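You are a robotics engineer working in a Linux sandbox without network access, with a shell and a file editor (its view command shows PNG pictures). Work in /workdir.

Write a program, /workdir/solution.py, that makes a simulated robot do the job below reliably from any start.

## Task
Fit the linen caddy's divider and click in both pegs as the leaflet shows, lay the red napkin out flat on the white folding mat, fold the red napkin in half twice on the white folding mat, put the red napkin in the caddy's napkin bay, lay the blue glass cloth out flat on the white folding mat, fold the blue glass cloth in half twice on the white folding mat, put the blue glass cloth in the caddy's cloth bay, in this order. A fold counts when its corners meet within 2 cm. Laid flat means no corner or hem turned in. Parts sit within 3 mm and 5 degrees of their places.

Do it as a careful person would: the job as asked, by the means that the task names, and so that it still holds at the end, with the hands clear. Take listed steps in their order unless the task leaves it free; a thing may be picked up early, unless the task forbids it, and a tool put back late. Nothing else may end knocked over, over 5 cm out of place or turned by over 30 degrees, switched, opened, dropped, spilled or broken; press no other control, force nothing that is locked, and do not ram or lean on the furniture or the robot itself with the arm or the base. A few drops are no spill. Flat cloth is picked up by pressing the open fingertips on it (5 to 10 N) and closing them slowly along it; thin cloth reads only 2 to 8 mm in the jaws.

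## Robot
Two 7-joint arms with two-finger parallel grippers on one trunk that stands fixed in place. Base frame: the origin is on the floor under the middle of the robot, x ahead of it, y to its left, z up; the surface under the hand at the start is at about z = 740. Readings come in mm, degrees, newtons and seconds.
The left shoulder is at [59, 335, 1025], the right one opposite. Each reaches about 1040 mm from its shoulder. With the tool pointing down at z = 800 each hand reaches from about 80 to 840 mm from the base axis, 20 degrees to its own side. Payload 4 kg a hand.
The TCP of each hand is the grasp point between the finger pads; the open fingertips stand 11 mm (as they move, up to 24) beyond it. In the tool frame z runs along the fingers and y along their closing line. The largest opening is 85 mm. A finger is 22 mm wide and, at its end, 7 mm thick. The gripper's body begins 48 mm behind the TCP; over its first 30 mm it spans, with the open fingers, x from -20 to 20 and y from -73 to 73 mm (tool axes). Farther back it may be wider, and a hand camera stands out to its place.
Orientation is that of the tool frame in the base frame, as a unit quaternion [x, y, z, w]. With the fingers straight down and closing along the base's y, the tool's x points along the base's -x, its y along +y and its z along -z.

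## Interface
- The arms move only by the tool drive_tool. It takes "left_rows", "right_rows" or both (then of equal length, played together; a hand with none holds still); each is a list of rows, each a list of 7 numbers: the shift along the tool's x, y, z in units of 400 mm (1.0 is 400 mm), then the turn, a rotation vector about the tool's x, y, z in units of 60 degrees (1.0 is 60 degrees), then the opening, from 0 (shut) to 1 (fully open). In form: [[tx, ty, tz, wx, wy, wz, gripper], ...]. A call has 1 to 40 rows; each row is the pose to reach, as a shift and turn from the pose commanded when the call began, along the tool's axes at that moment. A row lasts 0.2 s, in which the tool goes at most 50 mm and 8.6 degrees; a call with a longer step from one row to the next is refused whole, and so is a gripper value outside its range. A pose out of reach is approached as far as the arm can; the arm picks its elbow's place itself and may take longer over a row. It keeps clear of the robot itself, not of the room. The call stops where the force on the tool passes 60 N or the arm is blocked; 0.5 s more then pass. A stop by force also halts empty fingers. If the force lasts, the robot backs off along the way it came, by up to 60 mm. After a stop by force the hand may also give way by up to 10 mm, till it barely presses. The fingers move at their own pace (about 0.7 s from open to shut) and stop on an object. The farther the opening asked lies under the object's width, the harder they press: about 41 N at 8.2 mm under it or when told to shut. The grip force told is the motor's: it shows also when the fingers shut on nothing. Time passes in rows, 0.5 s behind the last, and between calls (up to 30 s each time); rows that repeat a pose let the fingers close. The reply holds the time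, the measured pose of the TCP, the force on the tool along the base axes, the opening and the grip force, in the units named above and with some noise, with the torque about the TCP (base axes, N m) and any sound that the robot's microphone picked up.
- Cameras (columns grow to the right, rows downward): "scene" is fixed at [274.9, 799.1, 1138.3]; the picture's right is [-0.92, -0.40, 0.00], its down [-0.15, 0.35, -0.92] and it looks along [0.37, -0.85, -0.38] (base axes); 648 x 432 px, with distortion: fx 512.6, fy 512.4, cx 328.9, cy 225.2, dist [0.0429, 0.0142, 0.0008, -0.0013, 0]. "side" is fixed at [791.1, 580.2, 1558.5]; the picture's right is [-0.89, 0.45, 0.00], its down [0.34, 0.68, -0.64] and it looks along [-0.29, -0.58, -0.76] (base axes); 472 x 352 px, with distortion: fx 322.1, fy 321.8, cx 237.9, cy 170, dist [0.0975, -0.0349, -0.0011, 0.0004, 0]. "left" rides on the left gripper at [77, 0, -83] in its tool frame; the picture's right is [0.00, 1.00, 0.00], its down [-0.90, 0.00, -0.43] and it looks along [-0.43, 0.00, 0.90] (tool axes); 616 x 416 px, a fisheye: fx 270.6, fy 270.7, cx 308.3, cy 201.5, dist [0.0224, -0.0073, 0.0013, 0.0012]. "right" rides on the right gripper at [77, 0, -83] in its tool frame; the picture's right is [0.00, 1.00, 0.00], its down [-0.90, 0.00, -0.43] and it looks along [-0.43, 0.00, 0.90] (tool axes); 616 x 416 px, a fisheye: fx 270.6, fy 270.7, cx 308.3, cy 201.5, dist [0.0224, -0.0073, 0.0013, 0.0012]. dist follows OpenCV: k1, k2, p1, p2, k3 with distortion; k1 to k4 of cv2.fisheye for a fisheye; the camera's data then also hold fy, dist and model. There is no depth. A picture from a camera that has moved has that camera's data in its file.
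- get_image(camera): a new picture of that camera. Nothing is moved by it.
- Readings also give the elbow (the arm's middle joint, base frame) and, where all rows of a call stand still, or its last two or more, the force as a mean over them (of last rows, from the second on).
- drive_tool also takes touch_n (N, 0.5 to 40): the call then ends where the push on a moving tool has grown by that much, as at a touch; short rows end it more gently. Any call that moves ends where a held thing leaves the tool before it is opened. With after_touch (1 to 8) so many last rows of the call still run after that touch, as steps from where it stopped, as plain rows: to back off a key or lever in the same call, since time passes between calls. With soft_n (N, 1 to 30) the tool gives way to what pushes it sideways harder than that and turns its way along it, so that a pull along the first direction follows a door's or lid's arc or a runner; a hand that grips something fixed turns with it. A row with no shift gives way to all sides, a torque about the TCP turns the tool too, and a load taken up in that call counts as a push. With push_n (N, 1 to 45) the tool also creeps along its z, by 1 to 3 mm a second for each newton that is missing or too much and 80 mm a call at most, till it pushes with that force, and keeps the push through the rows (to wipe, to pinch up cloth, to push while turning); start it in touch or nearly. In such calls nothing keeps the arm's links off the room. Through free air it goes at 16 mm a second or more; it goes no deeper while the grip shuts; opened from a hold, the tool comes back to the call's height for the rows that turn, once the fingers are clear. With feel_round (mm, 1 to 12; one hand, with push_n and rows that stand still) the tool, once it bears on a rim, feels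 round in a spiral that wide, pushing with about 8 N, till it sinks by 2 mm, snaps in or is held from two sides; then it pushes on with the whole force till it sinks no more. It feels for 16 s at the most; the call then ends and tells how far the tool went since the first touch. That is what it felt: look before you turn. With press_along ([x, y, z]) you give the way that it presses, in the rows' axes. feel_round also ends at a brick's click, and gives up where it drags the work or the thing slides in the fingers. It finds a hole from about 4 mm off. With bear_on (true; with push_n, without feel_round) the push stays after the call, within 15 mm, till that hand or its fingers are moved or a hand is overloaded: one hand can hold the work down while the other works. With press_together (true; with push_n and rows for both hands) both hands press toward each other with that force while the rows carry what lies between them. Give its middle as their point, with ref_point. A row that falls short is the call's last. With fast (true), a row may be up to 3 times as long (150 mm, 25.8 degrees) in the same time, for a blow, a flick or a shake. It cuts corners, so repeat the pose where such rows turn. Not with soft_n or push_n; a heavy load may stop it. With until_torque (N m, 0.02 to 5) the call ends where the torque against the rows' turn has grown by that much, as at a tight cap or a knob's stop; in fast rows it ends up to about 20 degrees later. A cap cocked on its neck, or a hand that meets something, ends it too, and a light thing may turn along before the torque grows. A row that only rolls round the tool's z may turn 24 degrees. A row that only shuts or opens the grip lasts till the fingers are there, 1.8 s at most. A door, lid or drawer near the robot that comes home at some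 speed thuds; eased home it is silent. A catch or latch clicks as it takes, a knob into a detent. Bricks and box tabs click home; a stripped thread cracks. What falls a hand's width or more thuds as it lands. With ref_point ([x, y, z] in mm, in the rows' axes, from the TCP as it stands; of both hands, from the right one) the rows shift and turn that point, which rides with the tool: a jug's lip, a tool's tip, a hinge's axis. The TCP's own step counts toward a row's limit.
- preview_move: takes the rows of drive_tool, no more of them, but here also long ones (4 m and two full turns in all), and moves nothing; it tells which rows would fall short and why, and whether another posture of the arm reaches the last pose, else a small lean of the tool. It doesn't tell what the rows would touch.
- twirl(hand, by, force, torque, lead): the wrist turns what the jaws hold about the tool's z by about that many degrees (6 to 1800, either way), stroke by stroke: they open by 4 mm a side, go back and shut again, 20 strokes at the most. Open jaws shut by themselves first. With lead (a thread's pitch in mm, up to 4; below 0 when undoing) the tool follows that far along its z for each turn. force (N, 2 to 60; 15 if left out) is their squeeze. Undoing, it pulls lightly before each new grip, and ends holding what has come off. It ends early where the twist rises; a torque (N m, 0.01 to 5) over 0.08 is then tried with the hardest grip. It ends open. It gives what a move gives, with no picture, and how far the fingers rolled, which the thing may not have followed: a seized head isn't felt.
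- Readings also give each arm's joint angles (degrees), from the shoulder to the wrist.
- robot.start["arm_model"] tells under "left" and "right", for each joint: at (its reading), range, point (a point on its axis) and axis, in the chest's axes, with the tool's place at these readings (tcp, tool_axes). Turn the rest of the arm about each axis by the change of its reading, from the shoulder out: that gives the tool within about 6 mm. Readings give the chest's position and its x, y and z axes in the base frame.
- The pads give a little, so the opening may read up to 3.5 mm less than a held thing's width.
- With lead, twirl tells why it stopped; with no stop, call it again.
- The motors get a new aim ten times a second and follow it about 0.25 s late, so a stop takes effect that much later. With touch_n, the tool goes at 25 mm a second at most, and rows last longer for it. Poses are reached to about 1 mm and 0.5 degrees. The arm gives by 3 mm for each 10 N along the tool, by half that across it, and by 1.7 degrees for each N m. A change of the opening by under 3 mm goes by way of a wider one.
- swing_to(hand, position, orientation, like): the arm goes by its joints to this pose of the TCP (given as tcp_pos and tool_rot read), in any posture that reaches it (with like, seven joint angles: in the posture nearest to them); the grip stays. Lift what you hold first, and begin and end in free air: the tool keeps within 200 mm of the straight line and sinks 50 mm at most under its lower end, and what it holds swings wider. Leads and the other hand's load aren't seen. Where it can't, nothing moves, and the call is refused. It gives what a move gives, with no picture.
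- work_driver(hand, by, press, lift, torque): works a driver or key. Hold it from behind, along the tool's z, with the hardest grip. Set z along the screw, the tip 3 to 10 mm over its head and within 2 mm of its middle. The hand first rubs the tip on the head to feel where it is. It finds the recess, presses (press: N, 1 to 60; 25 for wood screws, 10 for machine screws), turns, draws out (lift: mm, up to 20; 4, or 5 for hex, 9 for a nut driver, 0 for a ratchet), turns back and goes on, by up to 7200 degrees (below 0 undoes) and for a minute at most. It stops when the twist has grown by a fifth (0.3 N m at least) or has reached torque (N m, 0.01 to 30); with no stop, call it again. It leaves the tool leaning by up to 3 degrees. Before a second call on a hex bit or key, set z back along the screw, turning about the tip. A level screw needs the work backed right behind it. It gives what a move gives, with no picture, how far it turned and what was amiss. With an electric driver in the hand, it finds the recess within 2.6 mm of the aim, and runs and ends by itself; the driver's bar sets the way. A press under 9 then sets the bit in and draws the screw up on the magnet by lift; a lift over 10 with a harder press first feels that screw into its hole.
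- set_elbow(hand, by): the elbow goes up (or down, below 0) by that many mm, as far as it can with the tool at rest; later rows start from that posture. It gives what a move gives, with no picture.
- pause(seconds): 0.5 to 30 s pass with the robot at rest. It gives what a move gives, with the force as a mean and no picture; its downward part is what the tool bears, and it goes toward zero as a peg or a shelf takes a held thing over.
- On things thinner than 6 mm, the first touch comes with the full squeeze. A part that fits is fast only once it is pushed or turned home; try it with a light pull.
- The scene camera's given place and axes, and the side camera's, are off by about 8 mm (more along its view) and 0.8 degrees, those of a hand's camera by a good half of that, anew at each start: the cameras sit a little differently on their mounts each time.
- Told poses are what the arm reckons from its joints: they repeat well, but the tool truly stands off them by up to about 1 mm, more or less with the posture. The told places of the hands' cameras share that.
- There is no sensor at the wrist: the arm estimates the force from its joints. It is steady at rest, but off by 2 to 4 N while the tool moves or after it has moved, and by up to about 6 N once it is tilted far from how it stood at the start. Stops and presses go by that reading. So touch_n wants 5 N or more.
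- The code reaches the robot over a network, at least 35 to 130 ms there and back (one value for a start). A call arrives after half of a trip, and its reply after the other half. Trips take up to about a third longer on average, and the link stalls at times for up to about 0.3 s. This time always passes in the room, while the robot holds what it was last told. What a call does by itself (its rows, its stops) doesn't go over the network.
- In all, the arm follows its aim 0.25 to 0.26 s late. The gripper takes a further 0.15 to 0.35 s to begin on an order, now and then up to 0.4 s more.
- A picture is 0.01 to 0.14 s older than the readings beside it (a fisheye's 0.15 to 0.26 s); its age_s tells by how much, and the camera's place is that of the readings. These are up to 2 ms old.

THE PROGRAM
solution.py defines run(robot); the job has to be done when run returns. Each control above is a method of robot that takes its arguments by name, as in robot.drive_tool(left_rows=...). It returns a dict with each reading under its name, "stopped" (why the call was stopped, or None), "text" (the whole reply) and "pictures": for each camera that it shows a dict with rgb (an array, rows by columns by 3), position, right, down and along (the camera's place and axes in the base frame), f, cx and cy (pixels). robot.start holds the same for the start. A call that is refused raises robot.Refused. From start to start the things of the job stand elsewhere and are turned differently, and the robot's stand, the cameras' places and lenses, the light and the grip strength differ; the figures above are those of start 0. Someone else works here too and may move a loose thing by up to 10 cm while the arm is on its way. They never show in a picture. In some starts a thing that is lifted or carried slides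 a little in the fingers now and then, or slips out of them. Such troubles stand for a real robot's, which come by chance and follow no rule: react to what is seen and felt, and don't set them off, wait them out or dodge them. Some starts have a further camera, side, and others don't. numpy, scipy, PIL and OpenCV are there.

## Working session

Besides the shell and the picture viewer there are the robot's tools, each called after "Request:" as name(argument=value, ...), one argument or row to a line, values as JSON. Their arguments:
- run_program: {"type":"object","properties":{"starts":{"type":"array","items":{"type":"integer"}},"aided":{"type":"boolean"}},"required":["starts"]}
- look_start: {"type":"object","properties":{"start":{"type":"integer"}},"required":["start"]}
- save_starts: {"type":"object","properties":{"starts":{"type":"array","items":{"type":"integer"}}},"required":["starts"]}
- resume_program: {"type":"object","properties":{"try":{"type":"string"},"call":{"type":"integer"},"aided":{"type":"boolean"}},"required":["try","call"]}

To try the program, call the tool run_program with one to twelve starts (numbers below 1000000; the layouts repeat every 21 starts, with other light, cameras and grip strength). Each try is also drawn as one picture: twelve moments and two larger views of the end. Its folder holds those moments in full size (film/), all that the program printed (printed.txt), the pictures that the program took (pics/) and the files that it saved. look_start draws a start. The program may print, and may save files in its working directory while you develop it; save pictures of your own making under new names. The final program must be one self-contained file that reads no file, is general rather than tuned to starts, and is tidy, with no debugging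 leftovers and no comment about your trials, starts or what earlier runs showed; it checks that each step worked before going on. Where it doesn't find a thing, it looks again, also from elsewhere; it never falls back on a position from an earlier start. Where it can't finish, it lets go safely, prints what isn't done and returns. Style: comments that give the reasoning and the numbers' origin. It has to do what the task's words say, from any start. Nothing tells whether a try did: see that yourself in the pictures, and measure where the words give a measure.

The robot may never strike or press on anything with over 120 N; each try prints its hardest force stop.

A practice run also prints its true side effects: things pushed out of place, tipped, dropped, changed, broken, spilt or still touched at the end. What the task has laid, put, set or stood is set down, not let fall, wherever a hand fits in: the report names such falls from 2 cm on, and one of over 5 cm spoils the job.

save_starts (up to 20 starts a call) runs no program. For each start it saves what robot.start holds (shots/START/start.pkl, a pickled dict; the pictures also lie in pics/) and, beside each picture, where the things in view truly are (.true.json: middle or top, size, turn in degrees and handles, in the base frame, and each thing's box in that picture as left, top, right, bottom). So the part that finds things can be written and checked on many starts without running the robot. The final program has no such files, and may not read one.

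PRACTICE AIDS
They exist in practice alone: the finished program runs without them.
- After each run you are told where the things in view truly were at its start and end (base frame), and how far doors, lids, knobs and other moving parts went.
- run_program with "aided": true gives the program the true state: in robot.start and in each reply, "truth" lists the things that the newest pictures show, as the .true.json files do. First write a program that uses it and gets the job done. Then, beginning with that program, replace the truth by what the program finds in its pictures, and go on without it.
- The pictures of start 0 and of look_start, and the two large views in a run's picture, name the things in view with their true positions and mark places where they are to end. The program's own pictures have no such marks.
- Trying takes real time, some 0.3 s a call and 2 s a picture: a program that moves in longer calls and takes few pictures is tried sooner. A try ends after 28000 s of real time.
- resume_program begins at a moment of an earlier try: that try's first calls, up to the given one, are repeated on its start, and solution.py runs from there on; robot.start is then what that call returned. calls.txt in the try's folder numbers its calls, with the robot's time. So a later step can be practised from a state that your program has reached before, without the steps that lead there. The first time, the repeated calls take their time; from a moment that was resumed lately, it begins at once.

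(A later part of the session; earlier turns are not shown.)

View /workdir/view/a.png

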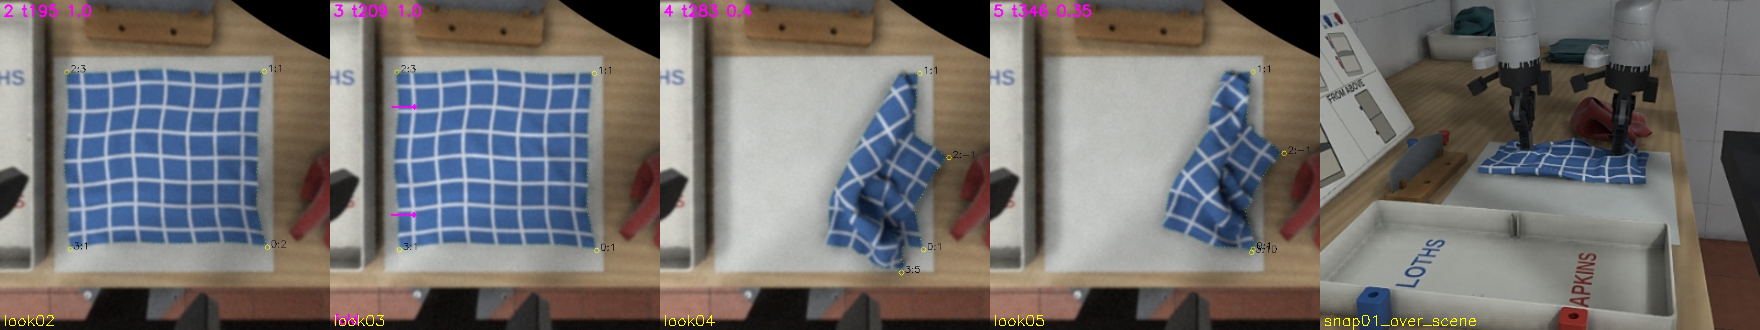

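```bash
cd /workdir; wc -l src/*.py dev/f2.py dev/f3.py dev/devhead.py; cat src/10_geometry.py src/20_motion.py
```

```text
   118 src/10_geometry.py
   366 src/20_motion.py
   168 src/30_eyes.py
   183 src/40_find.py
    84 src/50_bench.py
   193 src/60_parts.py
   104 src/70_outline.py
   266 src/75_hands.py
    88 src/78_touch.py
   250 src/80_cloth.py
    65 src/85_fold.py
    95 dev/f2.py
    87 dev/f3.py
   184 dev/devhead.py
  2251 total
import collections
import itertools

import numpy as np
import cv2
from scipy import ndimage, optimize
from scipy.spatial.transform import Rotation

HANDS = ('left', 'right')
UP = np.array([0.0, 0.0, 1.0])


# ---------------------------------------------------------------- geometry

def unit(v):
    v = np.asarray(v, float)
    return v / (np.linalg.norm(v, axis=-1, keepdims=True) + 1e-12)


def heading(degrees):
    """Level unit vector; 0 is straight ahead, 90 is the robot's left."""
    return np.array([np.cos(np.radians(degrees)), np.sin(np.radians(degrees)), 0.0])


def bearing(v):
    return float(np.degrees(np.arctan2(v[1], v[0])))


def wrap(degrees, period=360.0):
    return (degrees + period / 2) % period - period / 2


def at(point, z):
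    return np.array([point[0], point[1], z], float)


def grid(*values):
    return np.stack(np.meshgrid(*values, indexing='ij'), -1).reshape(-1, len(values)).astype(float)


def length(v):
    return np.linalg.norm(v, axis=-1)


def angle(a, b):
    return np.degrees(np.arccos(np.clip((unit(a) * unit(b)).sum(-1), -1, 1)))


def turn(axis, degrees):
    cross, radians = np.cross(np.eye(3), unit(axis)), np.radians(degrees)[..., None, None]
    return np.eye(3) + np.sin(radians) * cross + (1 - np.cos(radians)) * (cross @ cross)


def tool(yaw, lean=0.0):
    """Tool axes with the fingers down and the camera on the side `yaw`.

    `lean` swings the fingertips toward that side. It turns about the closing line, so both
    fingertips stay at one height."""
    return turn(UP, yaw) @ turn([0, 1, 0], -lean) @ np.diag([1.0, -1.0, -1.0])


def leaning(yaw, lean):
    """Like tool(), with the fingertips swung along a level vector whose length is in degrees."""
    return Rotation.from_rotvec(np.radians(np.cross(lean, UP))).as_matrix() @ tool(yaw)


def yaw_and_lean(axes):
    """The inverse of leaning()."""
    level = at(axes[:, 2], 0)
    lean = unit(level) * np.degrees(np.arctan2(np.linalg.norm(level), -axes[2, 2]))
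    return bearing(Rotation.from_rotvec(np.radians(np.cross(UP, lean))).apply(axes[:, 0])), lean


def project(cam, points):
    """Pixels at which a camera shows points of the base frame."""
    d = np.asarray(points, float) - cam['position']
    x, y, z = d @ cam['right'], d @ cam['down'], d @ cam['along']
    k = cam['dist']
    if cam['model'] == 'fisheye':
        r = np.hypot(x, y) + 1e-9
        t = np.arctan2(r, z)
        t2 = t * t
        s = t * (1 + t2 * (k[0] + t2 * (k[1] + t2 * (k[2] + t2 * k[3])))) / r
        u, v = x * s, y * s
    else:
        z = np.maximum(z, 1e-3)
        x, y = np.clip(x / z, -2, 2), np.clip(y / z, -2, 2)
        r2 = x * x + y * y
        s = 1 + r2 * (k[0] + r2 * (k[1] + r2 * k[4]))
        u = x * s + 2 * k[2] * x * y + k[3] * (r2 + 2 * x * x)
        v = y * s + k[2] * (r2 + 2 * y * y) + 2 * k[3] * x * y
    return np.stack([cam['f'] * u + cam['cx'], cam['fy'] * v + cam['cy']], -1)


def rays(cam, pixels):
    """Unit directions in the base frame along which pixels look."""
    pixels = np.asarray(pixels, float)
    flat = pixels.reshape(-1, 2)
    x, y = (flat[:, 0] - cam['cx']) / cam['f'], (flat[:, 1] - cam['cy']) / cam['fy']
    k = cam['dist']
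    if cam['model'] == 'fisheye':
        r = np.hypot(x, y) + 1e-12
        t = r
        for _ in range(6):
            t2 = t * t
            t = r / (1 + t2 * (k[0] + t2 * (k[1] + t2 * (k[2] + t2 * k[3]))))
        d = np.stack([np.sin(t) * x / r, np.sin(t) * y / r, np.cos(t)], -1)
    else:
        q = cv2.undistortPoints(np.stack([x, y], -1)[:, None], np.eye(3), np.array(k, float))[:, 0]
        d = unit(np.c_[q, np.ones(len(q))])
    return (d @ np.array([cam['right'], cam['down'], cam['along']])).reshape(*pixels.shape[:-1], 3)


def on_level(cam, pixels, z):
    """Where pixels meet the level plane at height z."""
    d = rays(cam, pixels)
    return cam['position'] + d * ((z - cam['position'][2]) / np.minimum(d[..., 2], -1e-3))[..., None]


# ---------------------------------------------------------------- arms

TIP = 23.5  # the fingertips' distance beyond the TCP at openings up to 40 mm
CAMERA = np.array([77.0, 0.0, -83.0])  # a hand camera's place in its tool frame


def finger_reach(opening):
    """The same at any opening: each finger swings on a 57 mm link, which leaves 11 mm when wide open."""
    return TIP - 56.7 + np.sqrt(57 ** 2 - (opening / 2 - 6) ** 2)


class Setback(Exception):
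    """A step went wrong; the hands let go, and it is tried again from a new look."""


class Unreached(Setback):
    """An arm can't go the way that was asked."""


def clearance(place, axes, opening, obstacles):
    """The least distance from the hand to obstacles, given as (one end, other end, radius, top)."""
    gap = opening / 2
    sections = [(11, gap, TIP), (11, gap + 7, TIP), (11, gap + 8, 10), (12, gap + 9, 2), (12, gap + 10, -5), (16, gap + 18, -12),
                (18, gap + 22, -20), (19, gap + 27, -33), (20, gap + 32, -48), (20, 0, -48), (38, 45, -78), (38, 0, -78)]
    points = np.array([(a * x, b * y, z) for x, y, z in sections for a in (-1, 1) for b in (-1, 1)]
                      + [CAMERA + (x, y, z) for x in (-14, 14) for y in (-20, 20) for z in (-14, 14)])
    points = points @ np.swapaxes(axes, -1, -2) + place[..., None, :]
    least = np.full(place.shape[:-1], np.inf)
    for one, other, radius, top in obstacles:
        line, offsets = (other - one)[:2], (points - one)[..., :2]
        share = np.clip(offsets @ line / (line @ line + 1e-9), 0, 1)
        beside = length(offsets - share[..., None] * line) - radius
        least = np.minimum(least, np.maximum(beside, points[..., 2] - top).min(-1))
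    return least


class ArmModel:
    """The joint chain of robot.start['arm_model'], used to judge reach and to name postures."""

    def __init__(self, model, chest, chest_axes):
        axes = np.array(chest_axes, float).T
        self.points = np.array(model['point']) @ axes.T + chest
        self.axes = unit(np.array(model['axis']) @ axes.T)
        self.rest = np.array(model['at'], float)
        self.limits = np.array(model['range'], float)
        self.tcp = axes @ model['tcp'] + chest
        self.tool = axes @ np.array(model['tool_axes']).T
        self.shoulder = at(self.points[0], self.points[1][2])
        self.upper = np.linalg.norm(self.points[3] - self.points[1])
        self.fore = np.linalg.norm(self.points[5] - self.points[3])
        self.hand = np.linalg.norm(self.tcp - self.points[5])

    def forward(self, angles):
        """Tool place, tool axes and Jacobian (mm and radians) at these joint angles."""
        rot, shift, points, axes = np.eye(3), np.zeros(3), [], []
        steps = Rotation.from_rotvec(self.axes * np.radians(angles - self.rest)[:, None]).as_matrix()
        for point, axis, step in zip(self.points, self.axes, steps):
            points.append(rot @ point + shift)
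            axes.append(rot @ axis)
            shift = shift + rot @ (point - step @ point)
            rot = rot @ step
        tcp = rot @ self.tcp + shift
        return tcp, rot @ self.tool, np.r_[np.cross(axes, tcp - np.array(points)).T, np.array(axes).T]

    def posture(self, place, axes):
        """Elbow-up joint angles for a pose: the posture with the most room to every joint limit."""
        way = bearing(place - self.hand * axes[:, 2] - self.shoulder)
        angles = np.array([way * self.axes[0][2], 40.0, 0.0, 80.0, 0.0, 50.0, 0.0])
        weight = np.array([1, 1, 1, 300, 300, 300.0])
        for _ in range(60):
            tcp, rot, jacobian = self.forward(angles)
            miss = np.r_[place - tcp, Rotation.from_matrix(axes @ rot.T).as_rotvec()] * weight
            if np.linalg.norm(miss) < 0.5:
                break
            jacobian = jacobian * weight[:, None]
            jacobian[:, 2] = 0  # the upper arm doesn't roll, which keeps the elbow on top
            step = np.degrees(jacobian.T @ np.linalg.solve(jacobian @ jacobian.T + 400 * np.eye(6), miss))
            angles = np.clip(angles + step * min(1, 25 / np.abs(step).max()), *self.limits.T)
        return angles

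    def elbow(self, wrist):
        """Where the elbow is when it stays on top."""
        span, line = length(wrist - self.shoulder)[..., None], unit(wrist - self.shoulder)
        along = np.clip((self.upper ** 2 - self.fore ** 2 + span ** 2) / (2 * span), -self.upper, self.upper)
        return self.shoulder + along * line + np.sqrt(self.upper ** 2 - along ** 2) * unit(UP - line[..., 2:] * line)

    def wrist(self, place, axes):
        """The wrist's place and the angles of its three joints, the first of them without its sign."""
        wrist = place - self.hand * axes[..., 2]
        forearm = wrist - self.elbow(wrist)
        hinge = np.cross(axes[..., 2], forearm)
        return (wrist, angle(hinge, np.cross(wrist - self.shoulder, UP)), angle(forearm, axes[..., 2]),
                np.degrees(np.arctan2((hinge * axes[..., 0]).sum(-1), (hinge * axes[..., 1]).sum(-1))))

    def slack(self, place, axes):
        """How comfortably poses are reached, in mm (a degree counts as 3 mm); below 0 they aren't."""
        wrist, twist, bend, roll = self.wrist(place, axes)
        span, trunk = length(wrist - self.shoulder), np.hypot(wrist[..., 0], np.maximum(wrist[..., 2] - self.shoulder[2], 0))
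        ahead = ((self.elbow(wrist) - self.shoulder) * unit((wrist - self.shoulder) * [1, 1, 0])).sum(-1)
        # The elbow's limit of 145 degrees leaves a span of 245 mm, an upright upper arm and a straight
        # wrist are singular, and the two roll joints end at 175 degrees.
        return np.minimum.reduce([self.upper + self.fore - 10 - span, span - 265, trunk - 200, ahead - 50, 3 * (112 - bend),
                                  3 * (bend - 20), 3 * (160 - np.abs(roll)), 3 * (120 - twist)])

    def balls(self, place, axes):
        """The arm at a pose as balls (x, y, z, radius): fingers, knuckles, camera, hand and links."""
        hand = np.array([(0, 20, 10, 14), (0, -20, 10, 14), (0, 32, -35, 22), (0, -32, -35, 22), (*CAMERA, 25)]
                        + [(0, 0, -z, 45) for z in range(100, 311, 70)], float)
        hand[:, :3] = hand[:, :3] @ axes.T + place
        elbow = self.elbow(hand[-1, :3])
        links = np.r_[np.linspace(hand[-1, :3], elbow, 6), np.linspace(elbow, self.shoulder, 7)]
        return np.r_[hand, np.insert(links, 3, 48, axis=1)]

    def outward(self, place):
        return unit(at(np.asarray(place) - self.shoulder, 0))

    def unwound(self, yaw, place):
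        """A yaw as the last joint has to reach it: its dead zone is with the camera toward the shoulder."""
        way = bearing(self.outward(place))
        return way + wrap(yaw - way)

    def eased(self, points, axes, ahead=0.0):
        """These axes, leaned as little as it takes to bring the spot `ahead` of the TCP to all of the points."""
        leans = np.arange(-48, 49, 4.0)
        turned = turn(np.cross(self.outward(points[-1]), UP), leans) @ axes
        slack = np.min([self.slack(point - ahead * turned[..., 2], turned) for point in points], 0)
        return turned[np.argmax(np.minimum(slack, 5) - 0.2 * np.abs(leans))]

    def easy(self, point, yaw, ahead=0.0, liked=0.0):
        """The pose nearest to upright that brings the spot `ahead` of the TCP to a point with room to spare."""
        def pose(lean):
            axes = leaning(yaw, lean * self.outward(point))
            return point - ahead * axes[:, 2], axes
        return pose(max(np.arange(-45, 66, 3.0), key=lambda a: min(self.slack(*pose(a)), 25) - 0.1 * abs(a - liked)))


class Robot:
    """The robot's controls in terms of poses in the base frame; openings are in mm."""

    FULL = 85.0

    def __init__(self, robot):
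        self.api = robot
        self.state = dict(robot.start)
        chest = np.array(self.state['chest position'], float)
        self.arm = {h: ArmModel(self.state['arm_model'][h], chest, self.state['chest axes']) for h in HANDS}
        self.asked = {h: min(self.FULL, self.opening(h)) for h in HANDS}
        self.empty = {h: 0.0 for h in HANDS}  # what the jaws read when shut on nothing

    def place(self, hand):
        return np.array(self.state[hand + '_tcp_pos'], float)

    def axes(self, hand):
        return Rotation.from_quat(self.state[hand + '_tool_rot']).as_matrix()

    def opening(self, hand):
        return float(self.state[hand + '_opening'])

    def force(self, hand):
        return np.array(self.state[hand + '_contact_force'], float)

    def tips(self, hand):
        return self.place(hand) + TIP * self.axes(hand)[:, 2]

    def holding(self, hand, least=0.45):
        """Cloth that is about to slide out adds 0.7 mm to what empty jaws read, a whole layer 1.5 mm."""
        return self.asked[hand] == 0 and self.opening(hand) > self.empty[hand] + least

    def gap(self, left, right):
        """The room between the two arms at these poses."""
        a, b = self.arm['left'].balls(*left[:2]), self.arm['right'].balls(*right[:2])
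        return (length(a[:, None, :3] - b[:, :3]) - a[:, 3:] - b[:, 3]).min()

    def note(self, reply):
        self.state.update(reply)
        return reply

    def pause(self, seconds):
        return self.note(self.api.pause(seconds=seconds))

    def raise_elbows(self, hands):
        """Turns of the tool swing the elbow out, and then the wrist runs into its limits. True if one had to rise."""
        sunk = {h: self.arm[h].elbow(self.place(h) - self.arm[h].hand * self.axes(h)[:, 2])[2] - self.state[h + '_elbow'][2] for h in hands}
        for hand in hands:
            if sunk[hand] > 20:
                t0 = self.state['time_s']  #DEV
                self.note(self.api.set_elbow(hand=hand, by=float(sunk[hand])))
                print('   elbow', hand, round(sunk[hand]), 'dt %.1f' % (self.state['time_s'] - t0), np.round(self.state[hand + '_joint angles']).astype(int).tolist())  #DEV
        return max(sunk.values()) > 20

    def picture(self, camera):
        return self.note(self.api.get_image(camera=camera))['pictures'][camera]

    def rows(self, paths):
        """drive_tool's rows for lists of (place, axes, opening), for one hand or both together."""
        rows = {}
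        for hand, path in paths.items():
            place, axes = self.place(hand), self.axes(hand)
            rows[hand + '_rows'] = [[*(axes.T @ (p - place) / 400).tolist(),
                                     *(np.degrees(Rotation.from_matrix(axes.T @ r).as_rotvec()) / 60).tolist(),
                                     float(np.clip((width or 0) / self.FULL, 0, 1))] for p, r, width in path]
        return rows

    def reaches(self, paths):
        """Whether the robot itself finds that these poses can be passed in turn."""
        reply = self.api.preview_move(**self.rows(paths))
        if 'every row is in reach' not in reply['text']: print('  PREVIEW', reply['text'][:260].replace('\n', ' | '))  #DEV
        return 'every row is in reach' in reply['text']

    def drive(self, paths, **options):
        reply = self.note(self.api.drive_tool(**self.rows(paths), **options))
        self.asked.update({hand: path[-1][2] for hand, path in paths.items()})
        reply['short'] = any('out of reach' in key for key in reply)
        if reply['short']: print('SHORT', [(k, v) for k, v in reply.items() if 'out of reach' in k], {h[0]: np.round(reply[h + '_joint angles']).astype(int).tolist() for h in paths})  #DEV
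        return reply

    @staticmethod
    def between(start, goal, count, arm=None):
        """Rows from one pose to the next. The yaw goes the short way, or as the last joint of `arm` allows."""
        (yaw0, lean0), (yaw1, lean1) = yaw_and_lean(start[1]), yaw_and_lean(goal[1])
        if arm is None or abs(wrap(yaw1 - yaw0)) < 30:
            yaw1 = yaw0 + wrap(yaw1 - yaw0)
        else:
            yaw0, yaw1 = arm.unwound(yaw0, start[0]), arm.unwound(yaw1, goal[0])
        return [(start[0] + (goal[0] - start[0]) * s, leaning(yaw0 + (yaw1 - yaw0) * s, lean0 + (lean1 - lean0) * s),
                 goal[2]) for s in np.arange(1, count + 1) / count]

    @staticmethod
    def longest_row(start, rows, step):
        """The longest of these rows as a share of what a row may be (8.6 degrees, less a margin)."""
        return max(max(np.linalg.norm(b[0] - a[0]) / step, np.degrees(Rotation.from_matrix(a[1].T @ b[1]).magnitude()) / 8.2)
                   for a, b in zip([start] + rows, rows))

    def go(self, ways, step=45.0, rest=0, **options):
        """Move through waypoints (place, axes, opening) on straight lines; None keeps a value.

        Two hands pass their waypoints together. `rest` rows stand still at the end."""
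        now = {h: self.pose(h) for h in ways}
        legs = []
        for leg in zip(*ways.values()):
            now = {h: tuple(old if new is None else new for old, new in zip(now[h], point))
                   for h, point in zip(ways, leg)}
            legs.append(now)
        raised = False
        while True:
            now = first = {h: self.pose(h) for h in ways}
            rows = []
            for index, goals in enumerate(legs):
                count = 1
                while True:
                    part = {h: self.between(now[h], goals[h], count) for h in ways}
                    excess = max(self.longest_row(now[h], part[h], step) for h in ways)
                    if excess <= 1:
                        break
                    count = int(np.ceil(count * excess))
                rows += [(index, {h: part[h][k] for h in ways}) for k in range(count)]
                now = goals
            rows += rows[-1:] * rest
            # A call has 40 rows at most, and a turn vector is unique only below 180 degrees.
            count = next((k for k, (_, row) in enumerate(rows[:40]) if any(
                Rotation.from_matrix(first[h][1].T @ row[h][1]).magnitude() > np.radians(170) for h in ways)), 40)
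            held = [h for h in HANDS if self.holding(h)]
            reply = self.drive({h: [row[h] for _, row in rows[:count]] for h in ways}, **options)
            if 'left the tool' in (reply['stopped'] or ''):
                # Cloth that only brushed the fingers ends a call too, so it is the jaws that tell.
                self.pause(0.7)
                if any(self.asked[h] == 0 and not self.holding(h) for h in held):
                    raise Setback('it slid from the fingers')
                print('  (left the tool, going on)')  #DEV
            elif reply['stopped'] and 'touch_n' not in options:
                raise Setback(reply['stopped'])
            elif reply['short'] and any(length(self.place(h) - legs[-1][h][0]) > 6 for h in ways):
                if raised or not self.raise_elbows(ways):
                    raise Unreached('a pose is out of reach')
                raised = True
            elif count >= len(rows) or reply['stopped'] or reply['short']:
                return reply
            reached = min(range(len(rows[:count])), key=lambda k: sum(
                length(rows[k][1][h][0] - self.place(h)) + 100 * np.linalg.norm(rows[k][1][h][1] - self.axes(h)) for h in ways))
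            legs = legs[rows[min(reached + 1, len(rows) - 1)][0]:]

    def move(self, hand, place=None, axes=None, opening=None, **options):
        place = None if place is None else np.asarray(place, float)
        return self.go({hand: [(place, axes, opening)]}, **options)

    def pose(self, hand):
        return self.place(hand), self.axes(hand), self.asked[hand]

    def route(self, hand, goal, level):
        """Waypoints up to a level, across and down to a goal, leaned as little as the arm's reach demands."""
        arm, start = self.arm[hand], self.pose(hand)
        goal = tuple(old if new is None else new for old, new in zip(start, goal))
        first, last = ((at(place, max(place[2], level)), axes, opening) for place, axes, opening in (start, goal))
        return [(place, arm.eased([place], axes), opening)
                for place, axes, opening in [first] + self.between(first, last, 5, arm)] + [goal]

    def travel(self, goals, rest=0, level=880.0):
        """Take hands to poses (place, axes, opening) over the top of everything on the table."""
        routes = {h: self.route(h, goal, level) for h, goal in goals.items()}
        orders = [[tuple(routes)]] + [[HANDS[:1], HANDS[1:]], [HANDS[1:], HANDS[:1]]] * (len(routes) == 2)

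        def room(order):
            now, least = {h: self.pose(h) for h in HANDS}, 35
            for hands, k in itertools.product(order, range(7)):
                now.update({h: routes[h][k] for h in hands})
                least = min(least, self.gap(now['left'], now['right']))
            return least

        try:
            if any(self.wound(h) for h in routes):
                raise Unreached('an arm is wound up')
            for hands in max(orders, key=room):
                self.go({h: routes[h] for h in hands}, rest=rest)
            return
        except Setback as trouble:
            print('travel:', trouble)  #DEV
            if not isinstance(trouble, Unreached):
                raise
        # The straight way leads past a joint's end or the other arm, so each arm goes by its joints.
        for hand, route in routes.items():
            if self.place(hand)[2] < level:
                self.drive({hand: [(self.place(hand) + rise * UP, *self.pose(hand)[1:]) for rise in (40, 80, 120)]})
        for hand, route in routes.items():
            if not self.swing(hand, at(route[-2][0], max(route[-2][0][2], level + 60)), route[-2][1]):
                raise Setback('the %s arm finds no way' % hand)
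        self.go({h: route[-1:] for h, route in routes.items()}, rest=rest)

    def wound(self, hand):
        """Whether the shoulder or the wrist has flipped over, which leaves their joints little room."""
        return np.abs(self.state[hand + '_joint angles'])[[0, 2, 4]].max() > 125

    def parked(self, hand):
        """A pose out to the hand's own side, clear of everything that the other arm does."""
        side = 1 if hand == 'left' else -1
        return np.array([470.0, side * 530, 960]), tool(side * 20, 10), None

    def viewing(self, hand, target, height, yaws=None, back=0.0):
        """A pose whose camera looks at a target from `height`, from as little behind it as the arm allows."""
        arm = self.arm[hand]
        way = bearing(arm.outward(target))
        options = []
        for yaw in way + np.arange(-90, 91, 30) if yaws is None else yaws:
            for behind in back + np.arange(0, 1.1 * height, 20):
                # At a lean of 17 degrees, straight down lies in the middle of the picture's free part.
                axes = tool(yaw, 17 + np.degrees(np.arctan2(behind, height)))
                place = target + height * UP - behind * heading(yaw) - axes @ CAMERA
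                options.append((min(arm.slack(place, axes), 20) - 0.05 * behind - 0.02 * abs(wrap(yaw - way)), place, axes))
        return (*max(options, key=lambda option: option[0])[1:], self.FULL)

    def push(self, hand, force, **options):
        """Push straight down from where the hand is."""
        return self.drive({hand: [self.pose(hand)] * 3}, push_n=force,
                          press_along=(self.axes(hand).T @ -UP).tolist(), **options)

    def swing(self, hand, place, axes):
        """Go by the joints into the elbow-up posture; False if the robot finds no way."""
        try:
            self.note(self.api.swing_to(hand=hand, position=[float(v) for v in place],
                                        orientation=Rotation.from_matrix(axes).as_quat().tolist(),
                                        like=self.arm[hand].posture(np.asarray(place, float), axes).tolist()))
        except self.api.Refused as e:
            print('swing refused', e)  #DEV
            return False
        return True
```

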